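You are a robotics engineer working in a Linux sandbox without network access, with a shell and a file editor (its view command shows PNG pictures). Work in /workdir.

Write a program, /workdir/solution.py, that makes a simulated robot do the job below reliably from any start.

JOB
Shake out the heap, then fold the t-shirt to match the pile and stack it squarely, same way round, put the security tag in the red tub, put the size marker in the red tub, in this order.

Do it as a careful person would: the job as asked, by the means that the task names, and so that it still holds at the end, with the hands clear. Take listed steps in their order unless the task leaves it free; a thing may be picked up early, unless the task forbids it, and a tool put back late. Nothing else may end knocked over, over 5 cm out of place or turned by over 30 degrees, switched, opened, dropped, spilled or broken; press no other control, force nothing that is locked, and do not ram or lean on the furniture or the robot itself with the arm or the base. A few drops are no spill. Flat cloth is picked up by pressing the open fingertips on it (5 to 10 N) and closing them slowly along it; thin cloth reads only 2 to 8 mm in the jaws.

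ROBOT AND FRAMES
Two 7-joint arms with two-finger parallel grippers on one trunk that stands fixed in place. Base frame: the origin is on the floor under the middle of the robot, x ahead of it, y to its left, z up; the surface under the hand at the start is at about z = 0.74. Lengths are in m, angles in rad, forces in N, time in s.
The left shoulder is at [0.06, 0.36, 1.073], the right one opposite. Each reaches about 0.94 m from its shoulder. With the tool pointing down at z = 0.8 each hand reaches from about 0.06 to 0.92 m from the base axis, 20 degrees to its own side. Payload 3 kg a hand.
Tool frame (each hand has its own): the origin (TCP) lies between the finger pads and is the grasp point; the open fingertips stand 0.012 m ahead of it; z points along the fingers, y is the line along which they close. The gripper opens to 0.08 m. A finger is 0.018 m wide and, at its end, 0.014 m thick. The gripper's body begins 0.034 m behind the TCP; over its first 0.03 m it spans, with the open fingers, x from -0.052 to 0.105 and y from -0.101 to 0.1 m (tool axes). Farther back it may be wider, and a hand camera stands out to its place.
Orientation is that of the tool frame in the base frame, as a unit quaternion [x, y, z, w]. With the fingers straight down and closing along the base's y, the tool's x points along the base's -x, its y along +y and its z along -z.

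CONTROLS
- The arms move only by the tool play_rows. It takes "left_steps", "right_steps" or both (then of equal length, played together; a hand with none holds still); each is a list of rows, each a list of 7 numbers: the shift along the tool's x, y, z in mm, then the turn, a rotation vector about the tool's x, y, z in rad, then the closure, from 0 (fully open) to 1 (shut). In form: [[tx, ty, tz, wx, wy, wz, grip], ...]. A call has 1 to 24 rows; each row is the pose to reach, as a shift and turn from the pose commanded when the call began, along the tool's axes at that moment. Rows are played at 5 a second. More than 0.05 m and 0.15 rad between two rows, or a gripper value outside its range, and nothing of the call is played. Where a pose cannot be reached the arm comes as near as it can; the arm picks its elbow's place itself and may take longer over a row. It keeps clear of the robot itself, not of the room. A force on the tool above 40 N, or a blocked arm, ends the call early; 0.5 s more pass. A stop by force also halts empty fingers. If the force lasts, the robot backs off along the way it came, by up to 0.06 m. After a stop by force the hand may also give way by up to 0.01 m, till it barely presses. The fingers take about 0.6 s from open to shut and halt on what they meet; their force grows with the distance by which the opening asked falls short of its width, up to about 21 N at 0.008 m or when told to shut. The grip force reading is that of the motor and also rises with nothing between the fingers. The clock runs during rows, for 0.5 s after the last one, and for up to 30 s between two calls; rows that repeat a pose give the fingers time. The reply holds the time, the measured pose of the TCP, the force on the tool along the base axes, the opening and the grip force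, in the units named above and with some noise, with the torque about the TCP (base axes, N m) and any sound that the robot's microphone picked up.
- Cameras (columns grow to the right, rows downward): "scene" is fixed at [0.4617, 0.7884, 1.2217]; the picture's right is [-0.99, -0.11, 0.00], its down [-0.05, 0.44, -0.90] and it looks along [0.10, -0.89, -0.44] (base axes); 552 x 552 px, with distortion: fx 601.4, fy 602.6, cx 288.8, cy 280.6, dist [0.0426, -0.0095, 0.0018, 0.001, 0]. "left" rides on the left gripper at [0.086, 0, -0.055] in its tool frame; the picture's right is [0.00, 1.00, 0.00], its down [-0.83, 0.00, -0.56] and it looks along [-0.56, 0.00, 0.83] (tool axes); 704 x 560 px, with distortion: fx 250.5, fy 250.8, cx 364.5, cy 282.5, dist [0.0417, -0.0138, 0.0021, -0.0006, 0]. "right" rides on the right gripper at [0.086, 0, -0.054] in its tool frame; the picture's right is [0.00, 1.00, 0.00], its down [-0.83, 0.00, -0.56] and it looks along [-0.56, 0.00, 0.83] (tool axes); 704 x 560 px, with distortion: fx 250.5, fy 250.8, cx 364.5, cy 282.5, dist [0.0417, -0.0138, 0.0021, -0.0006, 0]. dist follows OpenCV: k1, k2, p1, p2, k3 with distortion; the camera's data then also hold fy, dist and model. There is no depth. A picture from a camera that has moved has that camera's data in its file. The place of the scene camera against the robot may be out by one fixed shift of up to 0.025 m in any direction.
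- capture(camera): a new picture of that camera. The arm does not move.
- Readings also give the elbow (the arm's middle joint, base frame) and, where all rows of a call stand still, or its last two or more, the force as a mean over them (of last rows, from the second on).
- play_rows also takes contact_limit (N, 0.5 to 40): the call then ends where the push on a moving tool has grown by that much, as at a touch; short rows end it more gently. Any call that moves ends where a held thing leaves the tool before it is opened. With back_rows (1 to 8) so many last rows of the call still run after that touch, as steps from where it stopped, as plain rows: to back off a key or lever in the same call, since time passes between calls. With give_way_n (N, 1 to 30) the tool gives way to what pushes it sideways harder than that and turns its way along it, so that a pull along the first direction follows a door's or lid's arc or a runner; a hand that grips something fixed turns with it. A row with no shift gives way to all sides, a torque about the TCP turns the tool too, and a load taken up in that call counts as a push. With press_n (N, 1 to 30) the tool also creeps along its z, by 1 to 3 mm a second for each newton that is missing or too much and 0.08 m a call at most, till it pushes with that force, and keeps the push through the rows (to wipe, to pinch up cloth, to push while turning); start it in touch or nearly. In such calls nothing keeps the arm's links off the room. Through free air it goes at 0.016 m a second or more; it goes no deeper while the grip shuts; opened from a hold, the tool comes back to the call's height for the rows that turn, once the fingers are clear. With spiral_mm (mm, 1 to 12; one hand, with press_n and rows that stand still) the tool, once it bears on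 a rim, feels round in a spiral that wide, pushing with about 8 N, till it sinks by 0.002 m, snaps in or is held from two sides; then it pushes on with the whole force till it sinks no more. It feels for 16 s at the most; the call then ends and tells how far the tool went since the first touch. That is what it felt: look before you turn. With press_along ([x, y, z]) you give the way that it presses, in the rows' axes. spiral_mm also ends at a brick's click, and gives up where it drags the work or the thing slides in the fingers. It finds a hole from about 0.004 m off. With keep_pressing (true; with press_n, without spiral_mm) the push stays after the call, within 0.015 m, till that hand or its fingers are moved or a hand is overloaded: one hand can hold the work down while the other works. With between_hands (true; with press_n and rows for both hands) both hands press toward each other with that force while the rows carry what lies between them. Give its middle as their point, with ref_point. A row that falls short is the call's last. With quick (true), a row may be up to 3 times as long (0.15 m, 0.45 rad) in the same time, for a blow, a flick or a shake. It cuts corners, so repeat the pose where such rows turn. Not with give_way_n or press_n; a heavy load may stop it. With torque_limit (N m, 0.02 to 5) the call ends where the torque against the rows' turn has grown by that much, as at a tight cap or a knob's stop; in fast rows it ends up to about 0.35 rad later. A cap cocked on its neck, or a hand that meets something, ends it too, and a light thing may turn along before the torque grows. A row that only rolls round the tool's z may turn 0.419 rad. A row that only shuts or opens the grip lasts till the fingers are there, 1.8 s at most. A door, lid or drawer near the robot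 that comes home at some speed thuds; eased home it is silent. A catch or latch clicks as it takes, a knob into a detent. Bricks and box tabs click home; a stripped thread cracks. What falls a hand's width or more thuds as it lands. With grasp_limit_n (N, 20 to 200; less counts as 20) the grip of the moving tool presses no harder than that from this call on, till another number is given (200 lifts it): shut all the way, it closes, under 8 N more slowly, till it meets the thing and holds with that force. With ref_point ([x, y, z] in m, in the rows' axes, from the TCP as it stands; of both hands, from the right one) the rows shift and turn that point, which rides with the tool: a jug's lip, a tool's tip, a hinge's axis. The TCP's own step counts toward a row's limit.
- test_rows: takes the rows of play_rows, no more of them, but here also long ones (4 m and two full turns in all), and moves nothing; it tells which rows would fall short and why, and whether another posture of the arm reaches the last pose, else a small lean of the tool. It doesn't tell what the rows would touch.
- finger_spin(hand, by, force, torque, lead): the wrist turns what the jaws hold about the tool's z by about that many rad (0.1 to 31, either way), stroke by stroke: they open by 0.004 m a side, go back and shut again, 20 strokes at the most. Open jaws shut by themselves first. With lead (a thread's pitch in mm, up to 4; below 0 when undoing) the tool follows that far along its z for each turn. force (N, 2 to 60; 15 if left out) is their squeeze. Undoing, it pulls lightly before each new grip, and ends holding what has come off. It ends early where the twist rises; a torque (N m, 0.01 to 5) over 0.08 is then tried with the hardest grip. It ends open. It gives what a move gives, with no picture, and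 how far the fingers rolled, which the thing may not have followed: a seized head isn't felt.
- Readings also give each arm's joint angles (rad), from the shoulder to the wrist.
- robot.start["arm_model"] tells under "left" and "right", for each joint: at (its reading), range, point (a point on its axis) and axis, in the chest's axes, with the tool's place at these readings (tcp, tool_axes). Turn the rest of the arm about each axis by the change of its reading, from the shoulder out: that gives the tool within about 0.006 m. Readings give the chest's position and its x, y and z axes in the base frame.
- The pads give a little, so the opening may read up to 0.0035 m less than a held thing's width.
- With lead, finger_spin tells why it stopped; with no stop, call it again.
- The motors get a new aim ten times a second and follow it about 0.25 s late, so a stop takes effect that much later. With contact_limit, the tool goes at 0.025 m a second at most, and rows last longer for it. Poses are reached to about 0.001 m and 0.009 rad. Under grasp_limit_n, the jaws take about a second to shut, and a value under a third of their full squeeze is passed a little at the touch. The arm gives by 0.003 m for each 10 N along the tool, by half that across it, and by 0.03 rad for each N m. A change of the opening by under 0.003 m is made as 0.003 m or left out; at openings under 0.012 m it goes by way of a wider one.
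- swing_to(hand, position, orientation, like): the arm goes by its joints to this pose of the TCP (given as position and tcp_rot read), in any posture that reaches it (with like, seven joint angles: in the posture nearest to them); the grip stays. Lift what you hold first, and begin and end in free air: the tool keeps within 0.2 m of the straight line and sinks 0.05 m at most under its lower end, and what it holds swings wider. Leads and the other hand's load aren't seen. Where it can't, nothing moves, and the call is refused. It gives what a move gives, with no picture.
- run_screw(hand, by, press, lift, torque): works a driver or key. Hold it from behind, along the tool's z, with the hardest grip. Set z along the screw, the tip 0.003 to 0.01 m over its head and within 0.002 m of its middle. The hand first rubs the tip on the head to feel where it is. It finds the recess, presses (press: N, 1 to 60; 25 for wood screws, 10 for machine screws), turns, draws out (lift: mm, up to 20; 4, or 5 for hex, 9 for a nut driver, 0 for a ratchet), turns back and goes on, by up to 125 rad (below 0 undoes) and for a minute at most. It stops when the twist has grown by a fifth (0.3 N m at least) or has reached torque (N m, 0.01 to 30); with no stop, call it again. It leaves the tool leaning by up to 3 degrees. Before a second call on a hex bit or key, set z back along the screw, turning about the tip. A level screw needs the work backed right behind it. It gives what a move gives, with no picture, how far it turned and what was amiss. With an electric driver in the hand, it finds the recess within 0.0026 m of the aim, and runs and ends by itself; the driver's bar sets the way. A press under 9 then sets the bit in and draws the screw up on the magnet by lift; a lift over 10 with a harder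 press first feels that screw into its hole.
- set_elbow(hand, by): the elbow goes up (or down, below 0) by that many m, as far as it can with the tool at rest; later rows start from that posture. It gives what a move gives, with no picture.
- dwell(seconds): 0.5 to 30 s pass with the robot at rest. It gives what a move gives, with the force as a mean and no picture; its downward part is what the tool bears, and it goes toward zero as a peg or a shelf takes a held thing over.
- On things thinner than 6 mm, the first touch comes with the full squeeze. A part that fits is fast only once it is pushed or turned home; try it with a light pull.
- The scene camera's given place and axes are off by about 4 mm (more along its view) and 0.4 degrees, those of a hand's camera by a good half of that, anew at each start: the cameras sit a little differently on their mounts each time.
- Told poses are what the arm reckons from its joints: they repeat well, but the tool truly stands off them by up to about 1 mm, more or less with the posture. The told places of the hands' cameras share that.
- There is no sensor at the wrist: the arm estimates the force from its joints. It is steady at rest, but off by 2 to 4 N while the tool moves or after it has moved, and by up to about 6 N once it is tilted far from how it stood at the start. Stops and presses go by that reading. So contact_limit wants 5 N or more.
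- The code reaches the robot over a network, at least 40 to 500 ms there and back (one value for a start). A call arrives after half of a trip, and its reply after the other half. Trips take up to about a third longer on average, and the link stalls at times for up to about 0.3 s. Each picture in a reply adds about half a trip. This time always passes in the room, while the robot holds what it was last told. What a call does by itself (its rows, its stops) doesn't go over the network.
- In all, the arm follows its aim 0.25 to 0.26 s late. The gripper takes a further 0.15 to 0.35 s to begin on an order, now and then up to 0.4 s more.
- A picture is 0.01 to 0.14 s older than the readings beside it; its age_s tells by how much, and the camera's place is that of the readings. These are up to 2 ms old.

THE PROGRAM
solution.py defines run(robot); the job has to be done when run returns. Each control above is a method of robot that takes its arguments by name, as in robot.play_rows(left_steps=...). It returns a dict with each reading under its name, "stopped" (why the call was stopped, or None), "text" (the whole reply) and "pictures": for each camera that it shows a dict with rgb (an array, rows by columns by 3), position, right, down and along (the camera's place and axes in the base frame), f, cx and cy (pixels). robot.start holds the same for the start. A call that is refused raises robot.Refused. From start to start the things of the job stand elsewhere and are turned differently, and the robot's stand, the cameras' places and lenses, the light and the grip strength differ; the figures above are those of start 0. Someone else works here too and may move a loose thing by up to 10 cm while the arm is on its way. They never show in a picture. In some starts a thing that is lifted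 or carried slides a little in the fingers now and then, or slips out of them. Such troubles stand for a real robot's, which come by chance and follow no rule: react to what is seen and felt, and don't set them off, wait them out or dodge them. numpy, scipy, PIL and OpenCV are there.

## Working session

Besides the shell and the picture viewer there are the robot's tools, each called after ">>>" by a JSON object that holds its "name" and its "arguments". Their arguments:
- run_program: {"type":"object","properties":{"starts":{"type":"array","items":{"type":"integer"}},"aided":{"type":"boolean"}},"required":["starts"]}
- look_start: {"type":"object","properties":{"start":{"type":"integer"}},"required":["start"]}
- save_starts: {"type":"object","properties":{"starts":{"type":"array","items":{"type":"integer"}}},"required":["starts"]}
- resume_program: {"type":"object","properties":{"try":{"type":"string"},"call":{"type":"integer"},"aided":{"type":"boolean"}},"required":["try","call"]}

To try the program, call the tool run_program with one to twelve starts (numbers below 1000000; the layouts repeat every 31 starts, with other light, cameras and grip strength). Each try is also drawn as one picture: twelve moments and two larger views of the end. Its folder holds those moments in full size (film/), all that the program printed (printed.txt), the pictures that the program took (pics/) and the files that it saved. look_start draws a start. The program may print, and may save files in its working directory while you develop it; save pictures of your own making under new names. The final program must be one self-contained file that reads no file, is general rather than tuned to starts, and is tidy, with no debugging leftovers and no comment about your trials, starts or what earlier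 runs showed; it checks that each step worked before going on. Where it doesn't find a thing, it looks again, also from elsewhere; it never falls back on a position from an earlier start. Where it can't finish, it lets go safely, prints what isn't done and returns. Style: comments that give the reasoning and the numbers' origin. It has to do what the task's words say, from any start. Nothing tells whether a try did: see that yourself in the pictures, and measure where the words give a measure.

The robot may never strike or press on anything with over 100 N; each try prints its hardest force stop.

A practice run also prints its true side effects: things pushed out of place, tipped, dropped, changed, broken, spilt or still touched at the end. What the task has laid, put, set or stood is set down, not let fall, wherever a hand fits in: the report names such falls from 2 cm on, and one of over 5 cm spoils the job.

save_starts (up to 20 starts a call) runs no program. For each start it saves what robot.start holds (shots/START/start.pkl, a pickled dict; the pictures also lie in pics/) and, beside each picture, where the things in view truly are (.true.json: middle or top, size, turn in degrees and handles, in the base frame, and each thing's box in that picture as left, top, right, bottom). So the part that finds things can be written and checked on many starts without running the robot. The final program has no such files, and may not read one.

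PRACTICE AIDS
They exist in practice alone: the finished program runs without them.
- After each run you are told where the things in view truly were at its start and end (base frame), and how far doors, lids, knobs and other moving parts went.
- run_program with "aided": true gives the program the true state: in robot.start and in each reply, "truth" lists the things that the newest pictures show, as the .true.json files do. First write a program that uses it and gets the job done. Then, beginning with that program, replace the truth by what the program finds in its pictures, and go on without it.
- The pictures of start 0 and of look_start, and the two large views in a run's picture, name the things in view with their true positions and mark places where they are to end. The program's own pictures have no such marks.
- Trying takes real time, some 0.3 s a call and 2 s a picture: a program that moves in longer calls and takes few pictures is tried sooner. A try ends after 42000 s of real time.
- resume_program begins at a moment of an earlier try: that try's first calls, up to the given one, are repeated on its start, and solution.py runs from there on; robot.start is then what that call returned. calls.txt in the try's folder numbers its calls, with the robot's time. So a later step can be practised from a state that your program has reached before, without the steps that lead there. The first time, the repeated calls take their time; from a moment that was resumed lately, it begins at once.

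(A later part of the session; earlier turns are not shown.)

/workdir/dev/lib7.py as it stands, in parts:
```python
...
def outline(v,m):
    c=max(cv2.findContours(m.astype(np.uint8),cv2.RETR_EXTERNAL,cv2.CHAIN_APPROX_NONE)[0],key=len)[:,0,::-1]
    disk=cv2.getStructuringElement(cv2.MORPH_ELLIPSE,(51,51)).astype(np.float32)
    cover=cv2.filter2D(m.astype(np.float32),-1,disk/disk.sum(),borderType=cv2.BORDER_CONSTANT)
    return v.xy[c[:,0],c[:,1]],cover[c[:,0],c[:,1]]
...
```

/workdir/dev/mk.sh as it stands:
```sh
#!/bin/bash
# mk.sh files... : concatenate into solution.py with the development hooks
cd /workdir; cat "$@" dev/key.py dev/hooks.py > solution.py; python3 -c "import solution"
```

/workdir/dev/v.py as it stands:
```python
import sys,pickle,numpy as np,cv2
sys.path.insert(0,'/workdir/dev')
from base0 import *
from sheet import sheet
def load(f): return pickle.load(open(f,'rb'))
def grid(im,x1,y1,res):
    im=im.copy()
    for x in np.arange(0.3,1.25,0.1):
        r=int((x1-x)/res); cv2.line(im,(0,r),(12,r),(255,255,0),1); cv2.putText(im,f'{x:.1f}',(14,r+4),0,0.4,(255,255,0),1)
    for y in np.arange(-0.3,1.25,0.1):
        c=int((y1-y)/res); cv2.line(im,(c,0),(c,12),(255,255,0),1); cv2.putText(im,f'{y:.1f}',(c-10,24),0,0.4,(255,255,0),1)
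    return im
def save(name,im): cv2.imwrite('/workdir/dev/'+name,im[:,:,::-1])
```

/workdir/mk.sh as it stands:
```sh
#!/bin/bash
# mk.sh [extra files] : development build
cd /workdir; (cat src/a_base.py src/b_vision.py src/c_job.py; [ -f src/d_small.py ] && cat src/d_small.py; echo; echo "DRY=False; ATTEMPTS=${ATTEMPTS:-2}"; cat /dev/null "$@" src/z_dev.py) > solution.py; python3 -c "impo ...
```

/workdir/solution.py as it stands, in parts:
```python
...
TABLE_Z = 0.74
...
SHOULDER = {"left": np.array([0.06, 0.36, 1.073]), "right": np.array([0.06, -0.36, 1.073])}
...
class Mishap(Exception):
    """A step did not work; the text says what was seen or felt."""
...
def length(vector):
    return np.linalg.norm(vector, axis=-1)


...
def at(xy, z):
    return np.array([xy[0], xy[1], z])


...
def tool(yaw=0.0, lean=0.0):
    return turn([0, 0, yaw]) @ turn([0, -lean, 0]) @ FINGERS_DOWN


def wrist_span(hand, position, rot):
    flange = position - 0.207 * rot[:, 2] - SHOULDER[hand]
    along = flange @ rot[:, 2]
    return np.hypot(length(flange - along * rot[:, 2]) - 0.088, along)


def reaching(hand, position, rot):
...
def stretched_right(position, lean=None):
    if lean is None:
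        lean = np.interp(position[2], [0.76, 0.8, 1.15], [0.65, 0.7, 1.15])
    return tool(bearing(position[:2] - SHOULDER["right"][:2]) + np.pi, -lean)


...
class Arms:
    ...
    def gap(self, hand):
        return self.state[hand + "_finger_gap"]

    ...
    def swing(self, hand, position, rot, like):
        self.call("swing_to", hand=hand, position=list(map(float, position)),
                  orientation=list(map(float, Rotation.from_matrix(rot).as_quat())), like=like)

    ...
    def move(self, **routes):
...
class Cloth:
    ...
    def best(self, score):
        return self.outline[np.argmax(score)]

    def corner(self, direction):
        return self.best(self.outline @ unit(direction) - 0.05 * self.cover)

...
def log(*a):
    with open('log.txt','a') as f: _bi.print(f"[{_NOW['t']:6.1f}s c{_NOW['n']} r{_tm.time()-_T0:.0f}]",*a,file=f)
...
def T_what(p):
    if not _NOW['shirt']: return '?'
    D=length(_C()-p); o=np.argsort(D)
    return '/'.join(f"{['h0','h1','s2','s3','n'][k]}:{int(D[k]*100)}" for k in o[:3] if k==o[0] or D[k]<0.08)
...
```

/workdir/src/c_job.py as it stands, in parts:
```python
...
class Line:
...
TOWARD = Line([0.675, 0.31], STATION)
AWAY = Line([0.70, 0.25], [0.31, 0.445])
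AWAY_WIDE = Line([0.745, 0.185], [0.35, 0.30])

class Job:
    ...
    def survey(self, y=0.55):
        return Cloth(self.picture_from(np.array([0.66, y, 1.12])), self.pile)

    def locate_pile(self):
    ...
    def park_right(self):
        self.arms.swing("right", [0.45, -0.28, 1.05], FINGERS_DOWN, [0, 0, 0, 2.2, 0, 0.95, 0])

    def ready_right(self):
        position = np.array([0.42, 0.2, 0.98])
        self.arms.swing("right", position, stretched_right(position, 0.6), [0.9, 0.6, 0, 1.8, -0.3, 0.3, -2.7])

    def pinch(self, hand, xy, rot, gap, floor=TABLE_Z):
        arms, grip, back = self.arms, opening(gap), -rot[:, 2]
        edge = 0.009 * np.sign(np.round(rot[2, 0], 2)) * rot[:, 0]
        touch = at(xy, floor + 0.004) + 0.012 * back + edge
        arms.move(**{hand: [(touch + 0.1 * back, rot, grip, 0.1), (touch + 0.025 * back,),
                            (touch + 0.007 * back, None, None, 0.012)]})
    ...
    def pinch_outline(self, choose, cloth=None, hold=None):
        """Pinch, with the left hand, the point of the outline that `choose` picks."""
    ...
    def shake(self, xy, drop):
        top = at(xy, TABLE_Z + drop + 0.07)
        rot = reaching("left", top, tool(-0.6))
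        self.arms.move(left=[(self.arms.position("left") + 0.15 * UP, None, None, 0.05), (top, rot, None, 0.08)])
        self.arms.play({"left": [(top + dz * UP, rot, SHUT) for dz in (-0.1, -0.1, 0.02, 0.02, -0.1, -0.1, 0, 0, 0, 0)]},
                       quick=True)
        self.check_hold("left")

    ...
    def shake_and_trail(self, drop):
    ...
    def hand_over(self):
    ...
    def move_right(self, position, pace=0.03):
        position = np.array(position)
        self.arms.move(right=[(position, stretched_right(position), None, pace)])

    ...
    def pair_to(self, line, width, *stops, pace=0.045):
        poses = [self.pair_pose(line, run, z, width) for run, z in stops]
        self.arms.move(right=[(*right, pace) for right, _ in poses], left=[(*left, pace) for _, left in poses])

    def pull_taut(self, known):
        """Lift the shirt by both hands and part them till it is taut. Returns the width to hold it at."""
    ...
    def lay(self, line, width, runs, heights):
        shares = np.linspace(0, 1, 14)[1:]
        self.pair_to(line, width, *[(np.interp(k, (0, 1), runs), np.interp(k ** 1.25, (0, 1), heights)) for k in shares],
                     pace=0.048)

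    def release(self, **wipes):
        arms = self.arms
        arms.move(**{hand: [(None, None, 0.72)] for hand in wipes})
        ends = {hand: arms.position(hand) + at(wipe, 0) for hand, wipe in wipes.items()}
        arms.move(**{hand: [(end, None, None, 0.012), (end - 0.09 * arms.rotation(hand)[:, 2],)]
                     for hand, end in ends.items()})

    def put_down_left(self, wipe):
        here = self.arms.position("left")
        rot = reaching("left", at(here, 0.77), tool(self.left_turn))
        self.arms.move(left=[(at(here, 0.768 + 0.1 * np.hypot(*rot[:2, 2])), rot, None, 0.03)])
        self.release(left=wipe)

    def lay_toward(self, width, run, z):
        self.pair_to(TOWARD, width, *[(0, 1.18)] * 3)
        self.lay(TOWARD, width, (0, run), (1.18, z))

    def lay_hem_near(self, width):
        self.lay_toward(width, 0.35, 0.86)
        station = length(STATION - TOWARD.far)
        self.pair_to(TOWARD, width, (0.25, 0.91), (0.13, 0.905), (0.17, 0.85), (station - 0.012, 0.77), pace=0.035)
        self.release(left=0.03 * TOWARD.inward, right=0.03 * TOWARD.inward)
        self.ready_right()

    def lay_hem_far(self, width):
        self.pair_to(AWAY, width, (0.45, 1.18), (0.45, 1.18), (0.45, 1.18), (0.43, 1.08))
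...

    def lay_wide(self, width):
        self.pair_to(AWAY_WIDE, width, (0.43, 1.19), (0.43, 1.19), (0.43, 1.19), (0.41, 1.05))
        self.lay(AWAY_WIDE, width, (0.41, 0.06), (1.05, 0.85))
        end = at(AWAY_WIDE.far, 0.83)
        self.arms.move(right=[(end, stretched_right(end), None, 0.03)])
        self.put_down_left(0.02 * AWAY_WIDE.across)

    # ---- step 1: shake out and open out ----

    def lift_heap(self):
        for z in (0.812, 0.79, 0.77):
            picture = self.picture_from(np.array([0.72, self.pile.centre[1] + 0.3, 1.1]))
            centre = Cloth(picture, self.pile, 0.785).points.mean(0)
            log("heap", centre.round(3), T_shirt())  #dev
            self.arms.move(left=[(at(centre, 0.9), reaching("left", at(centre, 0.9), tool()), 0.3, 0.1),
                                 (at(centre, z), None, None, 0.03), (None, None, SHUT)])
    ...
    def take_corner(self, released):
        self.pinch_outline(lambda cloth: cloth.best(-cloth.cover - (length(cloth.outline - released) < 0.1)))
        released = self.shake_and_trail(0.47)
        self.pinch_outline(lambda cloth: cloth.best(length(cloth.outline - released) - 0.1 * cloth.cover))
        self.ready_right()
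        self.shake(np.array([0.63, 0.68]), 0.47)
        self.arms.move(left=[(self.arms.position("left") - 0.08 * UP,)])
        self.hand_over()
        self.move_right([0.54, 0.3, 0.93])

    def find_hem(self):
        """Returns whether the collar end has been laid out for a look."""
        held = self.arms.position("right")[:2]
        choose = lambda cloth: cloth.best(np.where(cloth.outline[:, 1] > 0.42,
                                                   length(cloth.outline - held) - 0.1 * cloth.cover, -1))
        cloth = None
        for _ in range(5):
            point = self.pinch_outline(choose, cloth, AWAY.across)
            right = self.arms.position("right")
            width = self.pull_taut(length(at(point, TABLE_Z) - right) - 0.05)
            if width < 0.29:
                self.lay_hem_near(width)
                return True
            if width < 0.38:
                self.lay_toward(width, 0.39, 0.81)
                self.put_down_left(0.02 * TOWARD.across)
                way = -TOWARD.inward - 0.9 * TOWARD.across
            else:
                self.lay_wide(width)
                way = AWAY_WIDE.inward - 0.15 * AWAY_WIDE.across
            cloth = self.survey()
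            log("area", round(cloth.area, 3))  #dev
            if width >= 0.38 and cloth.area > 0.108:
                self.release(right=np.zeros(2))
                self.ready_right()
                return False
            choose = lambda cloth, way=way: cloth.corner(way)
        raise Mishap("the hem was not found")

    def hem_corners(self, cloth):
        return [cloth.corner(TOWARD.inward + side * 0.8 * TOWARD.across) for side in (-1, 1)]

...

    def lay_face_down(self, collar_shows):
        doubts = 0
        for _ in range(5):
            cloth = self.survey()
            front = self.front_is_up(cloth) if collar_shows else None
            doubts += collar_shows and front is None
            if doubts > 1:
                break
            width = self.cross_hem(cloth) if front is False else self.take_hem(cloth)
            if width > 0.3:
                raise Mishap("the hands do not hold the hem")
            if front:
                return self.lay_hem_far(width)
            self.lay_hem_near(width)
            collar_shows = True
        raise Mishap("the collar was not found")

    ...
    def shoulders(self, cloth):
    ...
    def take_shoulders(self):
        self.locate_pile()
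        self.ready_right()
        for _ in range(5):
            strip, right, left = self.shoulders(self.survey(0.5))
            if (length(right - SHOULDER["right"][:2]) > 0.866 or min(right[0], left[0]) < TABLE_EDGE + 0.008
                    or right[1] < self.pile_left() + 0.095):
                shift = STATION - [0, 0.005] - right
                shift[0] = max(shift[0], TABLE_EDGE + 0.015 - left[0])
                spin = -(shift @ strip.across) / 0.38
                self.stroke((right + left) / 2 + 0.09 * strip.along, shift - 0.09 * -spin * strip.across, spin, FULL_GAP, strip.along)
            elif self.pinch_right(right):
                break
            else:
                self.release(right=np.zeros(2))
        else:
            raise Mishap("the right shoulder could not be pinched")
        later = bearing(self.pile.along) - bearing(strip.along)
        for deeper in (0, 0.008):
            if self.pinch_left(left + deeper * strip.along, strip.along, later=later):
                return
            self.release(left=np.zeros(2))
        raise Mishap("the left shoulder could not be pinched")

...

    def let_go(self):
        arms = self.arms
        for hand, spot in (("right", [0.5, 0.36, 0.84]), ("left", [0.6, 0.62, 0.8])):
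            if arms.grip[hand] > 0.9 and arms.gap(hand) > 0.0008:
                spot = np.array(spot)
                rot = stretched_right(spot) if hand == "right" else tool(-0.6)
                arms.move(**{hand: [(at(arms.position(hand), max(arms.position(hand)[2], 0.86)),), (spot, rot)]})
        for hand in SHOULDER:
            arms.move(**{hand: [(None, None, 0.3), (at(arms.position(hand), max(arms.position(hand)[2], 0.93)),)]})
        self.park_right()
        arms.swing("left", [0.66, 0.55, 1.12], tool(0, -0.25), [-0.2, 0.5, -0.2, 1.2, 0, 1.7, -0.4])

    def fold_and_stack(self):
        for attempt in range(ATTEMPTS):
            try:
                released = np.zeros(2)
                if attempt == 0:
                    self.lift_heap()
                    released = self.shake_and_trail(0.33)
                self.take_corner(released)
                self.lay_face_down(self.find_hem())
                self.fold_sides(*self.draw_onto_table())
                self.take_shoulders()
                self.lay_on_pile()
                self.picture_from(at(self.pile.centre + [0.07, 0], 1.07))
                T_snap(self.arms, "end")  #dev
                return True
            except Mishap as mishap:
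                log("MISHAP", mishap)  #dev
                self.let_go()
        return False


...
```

View /workdir/dev/o.png

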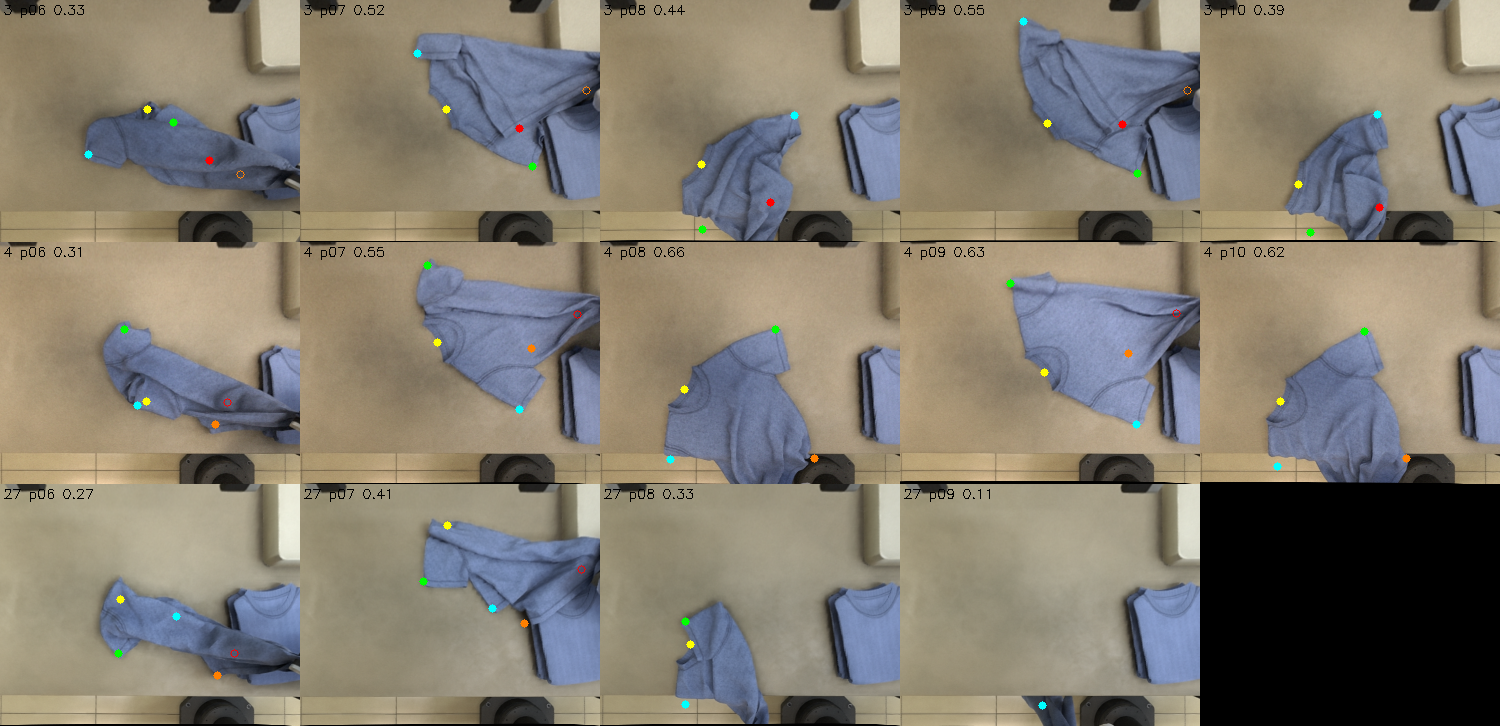

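```bash
cd /workdir && python3 - <<'E'
import re
s=open('src/c_job.py').read()
s=s.replace("AWAY_WIDE = Line([0.745, 0.185], [0.35, 0.30])","WIDE = Line([0.665, 0.235], [0.30, 0.39])")
a=s.index("    def lay_wide(self, width):"); b=s.index("    # ---- step 1")
s=s[:a]+'''    def lay_wide(self, width):
        self.pair_to(WIDE, width, (0.33, 1.19), (0.33, 1.19), (0.33, 1.19), (0.32, 1.10))
        self.lay(WIDE, width, (0.32, 0.0), (1.10, 0.83))
        self.put_down_left(0.02 * WIDE.across)

'''+s[b:]
s=s.replace('''        self.ready_right()
        self.shake(np.array([0.63, 0.68]), 0.47)
''','''        self.shake(np.array([0.63, 0.68]), 0.47)
        self.ready_right()
''')
a=s.index("    def find_hem(self):"); b=s.index("    def hem_corners")
s=s[:a]+'''    def open_out(self):
        held = self.arms.position("right")[:2]
        choose = lambda cloth: cloth.best(np.where(cloth.outline[:, 1] > 0.42,
                                                   length(cloth.outline - held) - 0.1 * cloth.cover, -1))
        cloth = None
        for _ in range(4):
            point = self.pinch_outline(choose, cloth, AWAY.across)
            width = self.pull_taut(length(at(point, TABLE_Z) - self.arms.position("right")) - 0.05)
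            self.lay_wide(width)
            cloth = self.survey()
            right, left = (cloth.corner(WIDE.inward + side * 0.5 * WIDE.across) for side in (-1, 1))
            slant = (right - left) @ WIDE.inward
            log("wide area", round(cloth.area, 3), "slant", round(slant, 3), "apart", round(length(right - left), 3), T_what(right), T_what(left))  #dev
            hem_shows = abs(slant) < 0.06 and length(right - left) > 0.18 and cloth.area > 0.085
            if not hem_shows and (left + right - 2 * WIDE.far) @ WIDE.across > width - 2 * slant:
                choose = lambda cloth: cloth.corner(WIDE.inward + 0.5 * WIDE.across)
                continue
            self.release(right=np.zeros(2))
            self.ready_right()
            if hem_shows:
                return
            self.pinch_outline(lambda cloth: cloth.corner(WIDE.inward - 0.5 * WIDE.across))
            self.arms.move(left=[(at(self.arms.position("left"), 0.85),)])
            self.hand_over()
            self.move_right([0.56, 0.3, 0.9])
            beyond = WIDE.point(-0.03, width + 0.1)
            choose = lambda cloth: cloth.best(-length(cloth.outline - beyond) - 0.05 * cloth.cover)
            cloth = None
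        raise Mishap("the shirt did not open out")

'''+s[b:]
s=s.replace("(left + right - 2 * WIDE.far) @ WIDE.across > width - 2 * slant:","(left + right - 2 * WIDE.far) @ WIDE.across > width + 2 * slant:")
s=s.replace('''    def lay_face_down(self, collar_shows):
        doubts = 0
''','''    def lay_face_down(self):
        doubts, collar_shows = 0, False
''')
s=s.replace("self.lay_face_down(self.find_hem())","self.open_out()\n                self.lay_face_down()")
s=s.replace('''    def lay_toward(self, width, run, z):
        self.pair_to(TOWARD, width, *[(0, 1.18)] * 3)
        self.lay(TOWARD, width, (0, run), (1.18, z))

    def lay_hem_near(self, width):
        self.lay_toward(width, 0.35, 0.86)
''','''    def lay_hem_near(self, width):
        self.pair_to(TOWARD, width, *[(0, 1.18)] * 3)
        self.lay(TOWARD, width, (0, 0.35), (1.18, 0.86))
''')
s=s.replace('''        position = np.array([0.42, 0.2, 0.98])
        self.arms.swing("right", position, stretched_right(position, 0.6), [0.9, 0.6, 0, 1.8, -0.3, 0.3, -2.7])
''','''        position = np.array([0.42, 0.2, 0.98])
        rot = stretched_right(position, 0.6)
        try:
            self.arms.swing("right", position, rot, [0.9, 0.6, 0, 1.8, -0.3, 0.3, -2.7])
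        except Mishap:
            log("no swing")  #dev
            self.arms.move(right=[(position, rot)])
''')
s=s.replace('''        self.locate_pile()
        self.ready_right()
        for _ in range(5):
            strip, right, left = self.shoulders(self.survey(0.5))
''','''        self.locate_pile()
        for attempt in range(5):
            strip, right, left = self.shoulders(self.survey(0.5))
            if attempt == 0:
                self.ready_right()
''')
a=s.index("    def let_go(self):"); b=s.index("    def fold_and_stack")
s=s[:a]+'''    def let_go(self):
        arms = self.arms
        holding = [hand for hand in SHOULDER if arms.grip[hand] > 0.9 and arms.gap(hand) > 0.0008]
        if len(holding) == 2:
            arms.move(right=[(None, None, 0.3)])
        for hand in SHOULDER:
            if hand not in holding[:1]:
                arms.move(**{hand: [(None, None, 0.3), (at(arms.position(hand), max(arms.position(hand)[2], 0.93)),)]})
        if holding == ["right"]:
            arms.move(left=[([0.6, 0.75, 1.1], tool(-0.6), None, 0.08)])
            for position in (at(arms.position("right"), 1.2), [0.5, 0.43, 1.2], [0.5, 0.43, 1.0], [0.55, 0.36, 0.83]):
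                self.move_right(position, 0.045)
            self.release(right=np.zeros(2))
        self.park_right()
        if "left" in holding:
            self.shake_and_trail(0.47)
        arms.swing("left", [0.66, 0.55, 1.12], tool(0, -0.25), [-0.2, 0.5, -0.2, 1.2, 0, 1.7, -0.4])

'''+s[b:]
open('src/c_job.py','w').write(s)
E
grep -n "AWAY_WIDE\|lay_toward" src/c_job.py; ATTEMPTS=1 ./mk.sh; python3 - <<'E'
import solution as S, numpy as np
for run,z in((0.33,1.19),(0.32,1.1),(0,0.83),(0,0.77)):
    p=S.at(S.WIDE.point(run,0.418),z); r=S.reaching('left',p,S.tool(-0.3)); print(p.round(3),np.arccos(-r[2,2]).round(2),S.wrist_span('left',p,r).round(3), S.length(S.WIDE.point(run)-S.SHOULDER['right'][:2]).round(3))
E
```

```text
[0.525 0.749 1.19 ] 0.0 0.611 0.784
[0.534 0.745 1.1  ] 0.0 0.572 0.784
[0.828 0.62  0.83 ] 0.25 0.678 0.849
[0.828 0.62  0.77 ] 0.3 0.679 0.849
```

```bash
cd /workdir && sed -i 's/if not hem_shows and (left + right - 2 \* WIDE.far) @ WIDE.across > width + 2 \* slant:/if not hem_shows and slant < 0:/' src/c_job.py && grep -n "slant < 0" src/c_job.py && ATTEMPTS=1 ./mk.sh
```

```text
272:            if not hem_shows and slant < 0:
```

>>> {"name": "run_program", "arguments": {"starts": [0,1,2,3,4,5,6,13,14,27], "aided": true}}

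```text
start 0: the program ran to its end; ended at 364 s after 147 calls; force stops 0; side effects: none; picture: runs/022_start0/film.png
truly, at the start (base frame, m): blue t-shirt middle [0.651, 0.368, 0.77], its own corners (two of the hem, then the upper outer ends) [[0.722, 0.376, 0.742], [0.666, 0.369, 0.741], [0.615, 0.469, 0.741], [0.711, 0.292, 0.741]], the middle of its top edge [0.564, 0.394, 0.744], 20% lying open; security tag middle [0.487, -0.124, 0.749], turned 162.0 degrees; red tub top [0.598, -0.119, 0.743], turned -91.0 degrees; size marker middle [0.468, -0.172, 0.75], turned -82.0 degrees; lint sheet pack middle [0.615, -0.499, 0.807], turned -86.0 degrees; rim block pack middle [0.545, -0.499, 0.802], turned -85.0 degrees; display hook middle [0.735, -0.44, 0.807], turned -90.0 degrees; lint sheet pack middle [0.545, -0.582, 0.807], turned -85.0 degrees; display hook middle [0.735, -0.5, 0.807], turned -90.0 degrees; rim block pack middle [0.615, -0.582, 0.802], turned -94.0 degrees; display hook middle [0.735, -0.56, 0.807], turned -90.0 degrees; red tub middle [0.598, -0.119, 0.762], turned -91.0 degrees; folded blue t-shirt middle [0.577, 0.088, 0.771], turned -82.0 degrees; folded blue t-shirt middle [0.589, 0.098, 0.75], turned -84.0 degrees
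truly, at the end (base frame, m): blue t-shirt middle [0.499, 0.414, 0.763], its own corners (two of the hem, then the upper outer ends) [[0.432, 0.469, 0.742], [0.539, 0.297, 0.764], [0.401, 0.405, 0.681], [0.617, 0.437, 0.741]], the middle of its top edge [0.45, 0.417, 0.748], 24% lying open; security tag middle [0.487, -0.124, 0.749], turned 162.0 degrees; red tub top [0.598, -0.119, 0.743], turned -91.0 degrees; size marker middle [0.468, -0.172, 0.75], turned -82.0 degrees; rim block pack middle [0.545, -0.499, 0.802], turned -85.0 degrees; red tub middle [0.598, -0.119, 0.762], turned -91.0 degrees; lint sheet pack middle [0.615, -0.499, 0.807], turned -86.0 degrees; lint sheet pack middle [0.545, -0.582, 0.807], turned -85.0 degrees; rim block pack middle [0.615, -0.582, 0.802], turned -94.0 degrees; display hook middle [0.735, -0.44, 0.807], turned -90.0 degrees

start 1: the program ran to its end; ended at 238 s after 102 calls; force stops 0; side effects: tee is still touched; picture: runs/022_start1/film.png
truly, at the start (base frame, m): blue t-shirt middle [0.668, 0.393, 0.77], its own corners (two of the hem, then the upper outer ends) [[0.598, 0.385, 0.742], [0.653, 0.391, 0.741], [0.705, 0.291, 0.741], [0.609, 0.468, 0.741]], the middle of its top edge [0.755, 0.366, 0.744], 20% lying open; security tag middle [0.482, -0.1, 0.749], turned -159.0 degrees; red tub top [0.653, -0.163, 0.743], turned -90.0 degrees; size marker middle [0.545, -0.14, 0.75], turned 71.0 degrees; folded blue t-shirt middle [0.571, 0.076, 0.771], turned -96.0 degrees; folded blue t-shirt middle [0.581, 0.074, 0.75], turned -98.0 degrees; rim block pack middle [0.545, -0.499, 0.802], turned -85.0 degrees; lint sheet pack middle [0.615, -0.499, 0.807], turned -86.0 degrees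; red tub middle [0.653, -0.163, 0.762], turned -90.0 degrees; lint sheet pack middle [0.545, -0.582, 0.807], turned -85.0 degrees; display hook middle [0.735, -0.44, 0.807], turned -90.0 degrees; rim block pack middle [0.615, -0.582, 0.802], turned -94.0 degrees; display hook middle [0.735, -0.5, 0.807], turned -90.0 degrees
truly, at the end (base frame, m): blue t-shirt middle [0.683, 0.709, 1.021], its own corners (two of the hem, then the upper outer ends) [[0.729, 0.737, 0.798], [0.666, 0.737, 0.955], [0.697, 0.749, 1.267], [0.595, 0.688, 0.829]], the middle of its top edge [0.672, 0.734, 1.057], 12% lying open; security tag middle [0.482, -0.1, 0.749], turned -159.0 degrees; red tub top [0.653, -0.163, 0.743], turned -90.0 degrees; size marker middle [0.545, -0.14, 0.75], turned 71.0 degrees; rim block pack middle [0.545, -0.499, 0.802], turned -85.0 degrees; lint sheet pack middle [0.615, -0.499, 0.807], turned -86.0 degrees; red tub middle [0.653, -0.163, 0.762], turned -90.0 degrees; lint sheet pack middle [0.545, -0.582, 0.807], turned -85.0 degrees; rim block pack middle [0.615, -0.582, 0.802], turned -94.0 degrees; display hook middle [0.735, -0.44, 0.807], turned -90.0 degrees
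EXC   self.play(tracks, **({"quick": True} if quick else {}))
    ~~~~~~~~~^^^^^^^^^^^^^^^^^^^^^^^^^^^^^^^^^^^^^^^^^^^^^^
  File "solution.py", line 151, in play
    raise Mishap(f"the {hand} hand fell short")
<run_path>.Mishap: the left hand fell short

start 2: the program ran to its end; ended at 106 s after 51 calls; force stops 0; side effects: none; picture: runs/022_start2/film.png
truly, at the start (base frame, m): blue t-shirt middle [0.651, 0.317, 0.77], its own corners (two of the hem, then the upper outer ends) [[0.722, 0.325, 0.742], [0.667, 0.319, 0.741], [0.615, 0.419, 0.741], [0.711, 0.242, 0.741]], the middle of its top edge [0.564, 0.344, 0.744], 20% lying open; security tag middle [0.466, -0.219, 0.751], turned -52.0 degrees; red tub top [0.627, -0.203, 0.743], turned -103.0 degrees; size marker middle [0.475, -0.136, 0.75], turned -128.0 degrees; folded blue t-shirt middle [0.576, 0.022, 0.771], turned -88.0 degrees; folded blue t-shirt middle [0.586, 0.027, 0.75], turned -90.0 degrees; rim block pack middle [0.545, -0.549, 0.802], turned -85.0 degrees; lint sheet pack middle [0.615, -0.549, 0.807], turned -86.0 degrees; red tub middle [0.627, -0.203, 0.762], turned -103.0 degrees; lint sheet pack middle [0.545, -0.632, 0.807], turned -86.0 degrees; display hook middle [0.735, -0.49, 0.807], turned -90.0 degrees; rim block pack middle [0.615, -0.632, 0.802], turned -94.0 degrees; display hook middle [0.735, -0.55, 0.807], turned -90.0 degrees; clothes basket middle [0.87, -0.071, 0.765], turned -86.0 degrees
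truly, at the end (base frame, m): blue t-shirt middle [0.631, 0.398, 0.749], its own corners (two of the hem, then the upper outer ends) [[0.649, 0.627, 0.742], [0.466, 0.421, 0.742], [0.463, 0.198, 0.744], [0.845, 0.466, 0.741]], the middle of its top edge [0.669, 0.294, 0.742], 63% lying open; security tag middle [0.466, -0.219, 0.751], turned -52.0 degrees; red tub top [0.627, -0.203, 0.743], turned -103.0 degrees; size marker middle [0.475, -0.136, 0.75], turned -128.0 degrees; folded blue t-shirt middle [0.576, 0.022, 0.771], turned -88.0 degrees; folded blue t-shirt middle [0.586, 0.027, 0.75], turned -90.0 degrees
EXC   self.play(tracks, **({"quick": True} if quick else {}))
    ~~~~~~~~~^^^^^^^^^^^^^^^^^^^^^^^^^^^^^^^^^^^^^^^^^^^^^^
  File "solution.py", line 151, in play
    raise Mishap(f"the {hand} hand fell short")
<run_path>.Mishap: the left hand fell short

start 3: the program ran to its end; ended at 192 s after 91 calls; force stops 0; side effects: tee is still touched; picture: runs/022_start3/film.png
truly, at the start (base frame, m): blue t-shirt middle [0.669, 0.493, 0.77], its own corners (two of the hem, then the upper outer ends) [[0.598, 0.485, 0.742], [0.653, 0.491, 0.741], [0.705, 0.391, 0.741], [0.609, 0.568, 0.741]], the middle of its top edge [0.756, 0.466, 0.744], 20% lying open; security tag middle [0.533, -0.047, 0.749], turned 75.0 degrees; red tub top [0.65, -0.057, 0.743], turned -85.0 degrees; size marker middle [0.549, -0.12, 0.75], turned -116.0 degrees; folded blue t-shirt middle [0.576, 0.174, 0.771], turned -79.0 degrees; folded blue t-shirt middle [0.587, 0.186, 0.75], turned -82.0 degrees; rim block pack middle [0.545, -0.399, 0.802], turned -85.0 degrees; lint sheet pack middle [0.615, -0.399, 0.807], turned -86.0 degrees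; lint sheet pack middle [0.545, -0.482, 0.807], turned -86.0 degrees; red tub middle [0.65, -0.057, 0.762], turned -85.0 degrees; rim block pack middle [0.615, -0.482, 0.802], turned -94.0 degrees; display hook middle [0.735, -0.34, 0.807], turned -90.0 degrees; display hook middle [0.735, -0.4, 0.807], turned -90.0 degrees
truly, at the end (base frame, m): blue t-shirt middle [0.663, 0.667, 0.989], its own corners (two of the hem, then the upper outer ends) [[0.734, 0.63, 1.003], [0.667, 0.677, 1.27], [0.734, 0.681, 0.923], [0.621, 0.607, 0.782]], the middle of its top edge [0.698, 0.721, 0.841], 13% lying open; security tag middle [0.533, -0.047, 0.749], turned 75.0 degrees; red tub top [0.65, -0.057, 0.743], turned -85.0 degrees; size marker middle [0.549, -0.12, 0.75], turned -116.0 degrees; rim block pack middle [0.545, -0.399, 0.802], turned -85.0 degrees; lint sheet pack middle [0.615, -0.399, 0.807], turned -86.0 degrees; lint sheet pack middle [0.545, -0.482, 0.807], turned -86.0 degrees; rim block pack middle [0.615, -0.482, 0.802], turned -94.0 degrees; display hook middle [0.735, -0.34, 0.807], turned -90.0 degrees; display hook middle [0.735, -0.4, 0.807], turned -90.0 degrees; red tub middle [0.65, -0.057, 0.762], turned -85.0 degrees; display hook middle [0.735, -0.46, 0.807], turned -90.0 degrees
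EXC   self.play(tracks, **({"quick": True} if quick else {}))
    ~~~~~~~~~^^^^^^^^^^^^^^^^^^^^^^^^^^^^^^^^^^^^^^^^^^^^^^
  File "solution.py", line 151, in play
    raise Mishap(f"the {hand} hand fell short")
<run_path>.Mishap: the left hand fell short

start 4: the program ran to its end; ended at 222 s after 86 calls; force stops 0; side effects: tee is still touched; picture: runs/022_start4/film.png
truly, at the start (base frame, m): blue t-shirt middle [0.668, 0.493, 0.77], its own corners (two of the hem, then the upper outer ends) [[0.598, 0.485, 0.742], [0.653, 0.491, 0.741], [0.705, 0.391, 0.741], [0.609, 0.568, 0.741]], the middle of its top edge [0.755, 0.466, 0.744], 20% lying open; security tag middle [0.517, -0.007, 0.751], turned -64.0 degrees; red tub top [0.577, -0.137, 0.743], turned -158.0 degrees; size marker middle [0.467, 0.004, 0.75], turned -133.0 degrees; folded blue t-shirt middle [0.567, 0.143, 0.771], turned -88.0 degrees; folded blue t-shirt middle [0.577, 0.148, 0.75], turned -90.0 degrees; red tub middle [0.577, -0.137, 0.762], turned -158.0 degrees; rim block pack middle [0.545, -0.399, 0.802], turned -85.0 degrees; lint sheet pack middle [0.615, -0.399, 0.807], turned -86.0 degrees; lint sheet pack middle [0.545, -0.482, 0.807], turned -85.0 degrees; display hook middle [0.735, -0.34, 0.807], turned -90.0 degrees; rim block pack middle [0.615, -0.482, 0.802], turned -94.0 degrees; clothes basket middle [0.865, 0.026, 0.765], turned -90.0 degrees; display hook middle [0.735, -0.4, 0.807], turned -90.0 degrees
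truly, at the end (base frame, m): blue t-shirt middle [0.651, 0.638, 1.015], its own corners (two of the hem, then the upper outer ends) [[0.663, 0.673, 1.273], [0.586, 0.621, 1.021], [0.619, 0.624, 0.796], [0.67, 0.679, 0.946]], the middle of its top edge [0.646, 0.694, 0.856], 9% lying open; security tag middle [0.517, -0.007, 0.751], turned -64.0 degrees; red tub top [0.577, -0.137, 0.743], turned -158.0 degrees; size marker middle [0.467, 0.004, 0.75], turned -133.0 degrees; rim block pack middle [0.545, -0.399, 0.802], turned -85.0 degrees; lint sheet pack middle [0.615, -0.399, 0.807], turned -86.0 degrees; lint sheet pack middle [0.545, -0.482, 0.807], turned -85.0 degrees; red tub middle [0.577, -0.137, 0.762], turned -158.0 degrees; rim block pack middle [0.615, -0.482, 0.802], turned -94.0 degrees; display hook middle [0.735, -0.34, 0.807], turned -90.0 degrees; display hook middle [0.735, -0.4, 0.807], turned -90.0 degrees; display hook middle [0.735, -0.46, 0.807], turned -90.0 degrees
EXC   self.play(tracks, **({"quick": True} if quick else {}))
    ~~~~~~~~~^^^^^^^^^^^^^^^^^^^^^^^^^^^^^^^^^^^^^^^^^^^^^^
  File "solution.py", line 151, in play
    raise Mishap(f"the {hand} hand fell short")
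<run_path>.Mishap: the left hand fell short

start 5: the program ran to its end; ended at 192 s after 88 calls; force stops 0; side effects: none; picture: runs/022_start5/film.png
truly, at the start (base frame, m): blue t-shirt middle [0.669, 0.393, 0.77], its own corners (two of the hem, then the upper outer ends) [[0.598, 0.385, 0.742], [0.653, 0.391, 0.741], [0.705, 0.291, 0.741], [0.609, 0.468, 0.741]], the middle of its top edge [0.756, 0.366, 0.744], 20% lying open; security tag middle [0.492, -0.201, 0.749], turned 15.0 degrees; red tub top [0.634, -0.145, 0.743], turned -100.0 degrees; size marker middle [0.466, -0.094, 0.75], turned 159.0 degrees; folded blue t-shirt middle [0.583, 0.071, 0.771], turned -95.0 degrees; folded blue t-shirt middle [0.593, 0.069, 0.75], turned -97.0 degrees; rim block pack middle [0.545, -0.499, 0.802], turned -85.0 degrees; red tub middle [0.634, -0.145, 0.762], turned -100.0 degrees; lint sheet pack middle [0.615, -0.499, 0.807], turned -86.0 degrees; display hook middle [0.735, -0.44, 0.807], turned -90.0 degrees; lint sheet pack middle [0.545, -0.582, 0.807], turned -86.0 degrees; rim block pack middle [0.615, -0.582, 0.802], turned -94.0 degrees; display hook middle [0.735, -0.5, 0.807], turned -90.0 degrees; clothes basket middle [0.877, -0.038, 0.765], turned -86.0 degrees; display hook middle [0.735, -0.56, 0.807], turned -90.0 degrees
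truly, at the end (base frame, m): blue t-shirt middle [0.534, 0.395, 0.767], its own corners (two of the hem, then the upper outer ends) [[0.47, 0.472, 0.742], [0.47, 0.326, 0.753], [0.546, 0.373, 0.758], [0.523, 0.483, 0.741]], the middle of its top edge [0.502, 0.405, 0.747], 22% lying open; security tag middle [0.492, -0.201, 0.749], turned 15.0 degrees; red tub top [0.634, -0.145, 0.743], turned -100.0 degrees; size marker middle [0.466, -0.094, 0.75], turned 159.0 degrees; rim block pack middle [0.545, -0.499, 0.802], turned -85.0 degrees; red tub middle [0.634, -0.145, 0.762], turned -100.0 degrees; lint sheet pack middle [0.615, -0.499, 0.807], turned -86.0 degrees; lint sheet pack middle [0.545, -0.582, 0.807], turned -86.0 degrees; rim block pack middle [0.615, -0.582, 0.802], turned -94.0 degrees; display hook middle [0.735, -0.44, 0.807], turned -90.0 degrees

start 6: the program ran to its end; ended at 207 s after 93 calls; force stops 1, the hardest at 40 N; side effects: none; picture: runs/022_start6/film.png
truly, at the start (base frame, m): blue t-shirt middle [0.668, 0.393, 0.77], its own corners (two of the hem, then the upper outer ends) [[0.598, 0.385, 0.742], [0.653, 0.391, 0.741], [0.705, 0.291, 0.741], [0.609, 0.468, 0.741]], the middle of its top edge [0.755, 0.366, 0.744], 20% lying open; security tag middle [0.549, -0.163, 0.749], turned -23.0 degrees; red tub top [0.67, -0.162, 0.743], turned -91.0 degrees; size marker middle [0.485, -0.132, 0.75], turned -147.0 degrees; folded blue t-shirt middle [0.582, 0.057, 0.771], turned -89.0 degrees; folded blue t-shirt middle [0.592, 0.061, 0.75], turned -91.0 degrees; lint sheet pack middle [0.615, -0.499, 0.807], turned -86.0 degrees; display hook middle [0.735, -0.44, 0.807], turned -90.0 degrees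; rim block pack middle [0.545, -0.499, 0.802], turned -85.0 degrees; display hook middle [0.735, -0.5, 0.807], turned -90.0 degrees; red tub middle [0.67, -0.162, 0.762], turned -91.0 degrees; rim block pack middle [0.615, -0.582, 0.802], turned -94.0 degrees; lint sheet pack middle [0.545, -0.582, 0.807], turned -85.0 degrees; display hook middle [0.735, -0.56, 0.807], turned -90.0 degrees
truly, at the end (base frame, m): blue t-shirt middle [0.623, 0.511, 0.756], its own corners (two of the hem, then the upper outer ends) [[0.65, 0.416, 0.742], [0.653, 0.441, 0.772], [0.656, 0.739, 0.751], [0.587, 0.34, 0.741]], the middle of its top edge [0.562, 0.556, 0.742], 35% lying open; security tag middle [0.549, -0.163, 0.749], turned -23.0 degrees; red tub top [0.67, -0.162, 0.743], turned -91.0 degrees; size marker middle [0.485, -0.132, 0.75], turned -147.0 degrees; rim block pack middle [0.545, -0.499, 0.802], turned -85.0 degrees; lint sheet pack middle [0.615, -0.499, 0.807], turned -86.0 degrees; red tub middle [0.67, -0.162, 0.762], turned -91.0 degrees; lint sheet pack middle [0.545, -0.582, 0.807], turned -85.0 degrees; rim block pack middle [0.615, -0.582, 0.802], turned -94.0 degrees; display hook middle [0.735, -0.44, 0.807], turned -90.0 degrees

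start 13: the program ran to its end; ended at 209 s after 95 calls; force stops 0; side effects: none; picture: runs/022_start13/film.png
truly, at the start (base frame, m): blue t-shirt middle [0.669, 0.293, 0.77], its own corners (two of the hem, then the upper outer ends) [[0.598, 0.285, 0.742], [0.653, 0.291, 0.741], [0.705, 0.191, 0.741], [0.609, 0.368, 0.741]], the middle of its top edge [0.755, 0.266, 0.744], 20% lying open; security tag middle [0.596, -0.206, 0.749], turned -172.0 degrees; red tub top [0.626, -0.321, 0.743], turned 93.0 degrees; size marker middle [0.482, -0.253, 0.75], turned -22.0 degrees; folded blue t-shirt middle [0.583, -0.065, 0.771], turned -84.0 degrees; folded blue t-shirt middle [0.594, -0.057, 0.75], turned -87.0 degrees; rim block pack middle [0.545, -0.599, 0.802], turned -85.0 degrees; red tub middle [0.626, -0.321, 0.762], turned 93.0 degrees; lint sheet pack middle [0.615, -0.599, 0.807], turned -86.0 degrees; lint sheet pack middle [0.545, -0.682, 0.807], turned -85.0 degrees; rim block pack middle [0.615, -0.682, 0.802], turned -94.0 degrees; display hook middle [0.735, -0.54, 0.807], turned -90.0 degrees
truly, at the end (base frame, m): blue t-shirt middle [0.525, 0.401, 0.768], its own corners (two of the hem, then the upper outer ends) [[0.487, 0.474, 0.766], [0.51, 0.351, 0.758], [0.552, 0.36, 0.741], [0.548, 0.443, 0.741]], the middle of its top edge [0.556, 0.43, 0.747], 20% lying open; security tag middle [0.596, -0.206, 0.749], turned -172.0 degrees; red tub top [0.626, -0.321, 0.743], turned 93.0 degrees; size marker middle [0.482, -0.253, 0.75], turned -22.0 degrees; red tub middle [0.626, -0.321, 0.762], turned 93.0 degrees; folded blue t-shirt middle [0.583, -0.065, 0.771], turned -84.0 degrees; folded blue t-shirt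 middle [0.594, -0.057, 0.75], turned -87.0 degrees; rim block pack middle [0.545, -0.599, 0.802], turned -85.0 degrees; lint sheet pack middle [0.615, -0.599, 0.807], turned -86.0 degrees

start 14: the program ran to its end; ended at 139 s after 61 calls; force stops 1, the hardest at 40 N; side effects: none; picture: runs/022_start14/film.png
truly, at the start (base frame, m): blue t-shirt middle [0.669, 0.293, 0.77], its own corners (two of the hem, then the upper outer ends) [[0.598, 0.285, 0.742], [0.653, 0.291, 0.741], [0.705, 0.191, 0.741], [0.609, 0.368, 0.741]], the middle of its top edge [0.755, 0.266, 0.744], 20% lying open; security tag middle [0.482, -0.199, 0.749], turned 93.0 degrees; red tub top [0.655, -0.247, 0.743], turned -81.0 degrees; size marker middle [0.552, -0.274, 0.75], turned 7.0 degrees; rim block pack middle [0.545, -0.599, 0.802], turned -85.0 degrees; lint sheet pack middle [0.615, -0.599, 0.807], turned -86.0 degrees; folded blue t-shirt middle [0.582, -0.05, 0.771], turned -85.0 degrees; folded blue t-shirt middle [0.594, -0.042, 0.75], turned -87.0 degrees; red tub middle [0.655, -0.247, 0.762], turned -81.0 degrees; display hook middle [0.735, -0.54, 0.807], turned -90.0 degrees; lint sheet pack middle [0.545, -0.682, 0.807], turned -85.0 degrees; rim block pack middle [0.615, -0.682, 0.802], turned -94.0 degrees; display hook middle [0.735, -0.6, 0.807], turned -90.0 degrees; display hook middle [0.735, -0.66, 0.807], turned -90.0 degrees; clothes basket middle [0.885, -0.124, 0.765], turned -83.0 degrees
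truly, at the end (base frame, m): blue t-shirt middle [0.539, 0.438, 0.769], its own corners (two of the hem, then the upper outer ends) [[0.484, 0.524, 0.743], [0.503, 0.513, 0.742], [0.501, 0.398, 0.741], [0.557, 0.279, 0.741]], the middle of its top edge [0.52, 0.436, 0.782], 21% lying open; security tag middle [0.482, -0.199, 0.749], turned 93.0 degrees; red tub top [0.655, -0.247, 0.743], turned -81.0 degrees; size marker middle [0.552, -0.274, 0.75], turned 7.0 degrees; red tub middle [0.655, -0.247, 0.762], turned -81.0 degrees; folded blue t-shirt middle [0.582, -0.05, 0.771], turned -85.0 degrees; folded blue t-shirt middle [0.594, -0.042, 0.75], turned -87.0 degrees; rim block pack middle [0.545, -0.599, 0.802], turned -85.0 degrees; lint sheet pack middle [0.615, -0.599, 0.807], turned -86.0 degrees

start 27: the program ran to its end; ended at 149 s after 68 calls; force stops 0; side effects: tee is still touched; picture: runs/022_start27/film.png
truly, at the start (base frame, m): blue t-shirt middle [0.651, 0.468, 0.77], its own corners (two of the hem, then the upper outer ends) [[0.722, 0.476, 0.742], [0.666, 0.469, 0.741], [0.615, 0.569, 0.741], [0.711, 0.392, 0.741]], the middle of its top edge [0.564, 0.494, 0.744], 20% lying open; security tag middle [0.518, -0.095, 0.749], turned -92.0 degrees; red tub top [0.647, 0.01, 0.743], turned -88.0 degrees; size marker middle [0.548, -0.036, 0.75], turned -142.0 degrees; lint sheet pack middle [0.615, -0.399, 0.807], turned -86.0 degrees; rim block pack middle [0.545, -0.399, 0.802], turned -85.0 degrees; display hook middle [0.735, -0.34, 0.807], turned -90.0 degrees; folded blue t-shirt middle [0.575, 0.213, 0.771], turned -82.0 degrees; folded blue t-shirt middle [0.586, 0.224, 0.75], turned -84.0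 degrees; display hook middle [0.735, -0.4, 0.807], turned -90.0 degrees; lint sheet pack middle [0.545, -0.482, 0.807], turned -85.0 degrees; rim block pack middle [0.615, -0.482, 0.802], turned -94.0 degrees; display hook middle [0.735, -0.46, 0.807], turned -90.0 degrees; red tub middle [0.647, 0.01, 0.762], turned -88.0 degrees
truly, at the end (base frame, m): blue t-shirt middle [0.702, 0.715, 1.051], its own corners (two of the hem, then the upper outer ends) [[0.726, 0.713, 0.941], [0.719, 0.679, 0.81], [0.672, 0.765, 0.88], [0.642, 0.751, 1.246]], the middle of its top edge [0.63, 0.768, 1.143], 11% lying open; security tag middle [0.518, -0.095, 0.749], turned -92.0 degrees; red tub top [0.647, 0.01, 0.743], turned -88.0 degrees; size marker middle [0.548, -0.036, 0.75], turned -142.0 degrees; rim block pack middle [0.545, -0.399, 0.802], turned -85.0 degrees; lint sheet pack middle [0.615, -0.399, 0.807], turned -86.0 degrees; lint sheet pack middle [0.545, -0.482, 0.807], turned -85.0 degrees; rim block pack middle [0.615, -0.482, 0.802], turned -94.0 degrees; display hook middle [0.735, -0.34, 0.807], turned -90.0 degrees; display hook middle [0.735, -0.4, 0.807], turned -90.0 degrees; display hook middle [0.735, -0.46, 0.807], turned -90.0 degrees
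EXC   self.play(tracks, **({"quick": True} if quick else {}))
    ~~~~~~~~~^^^^^^^^^^^^^^^^^^^^^^^^^^^^^^^^^^^^^^^^^^^^^^
  File "solution.py", line 151, in play
    raise Mishap(f"the {hand} hand fell short")
<run_path>.Mishap: the left hand fell short
```

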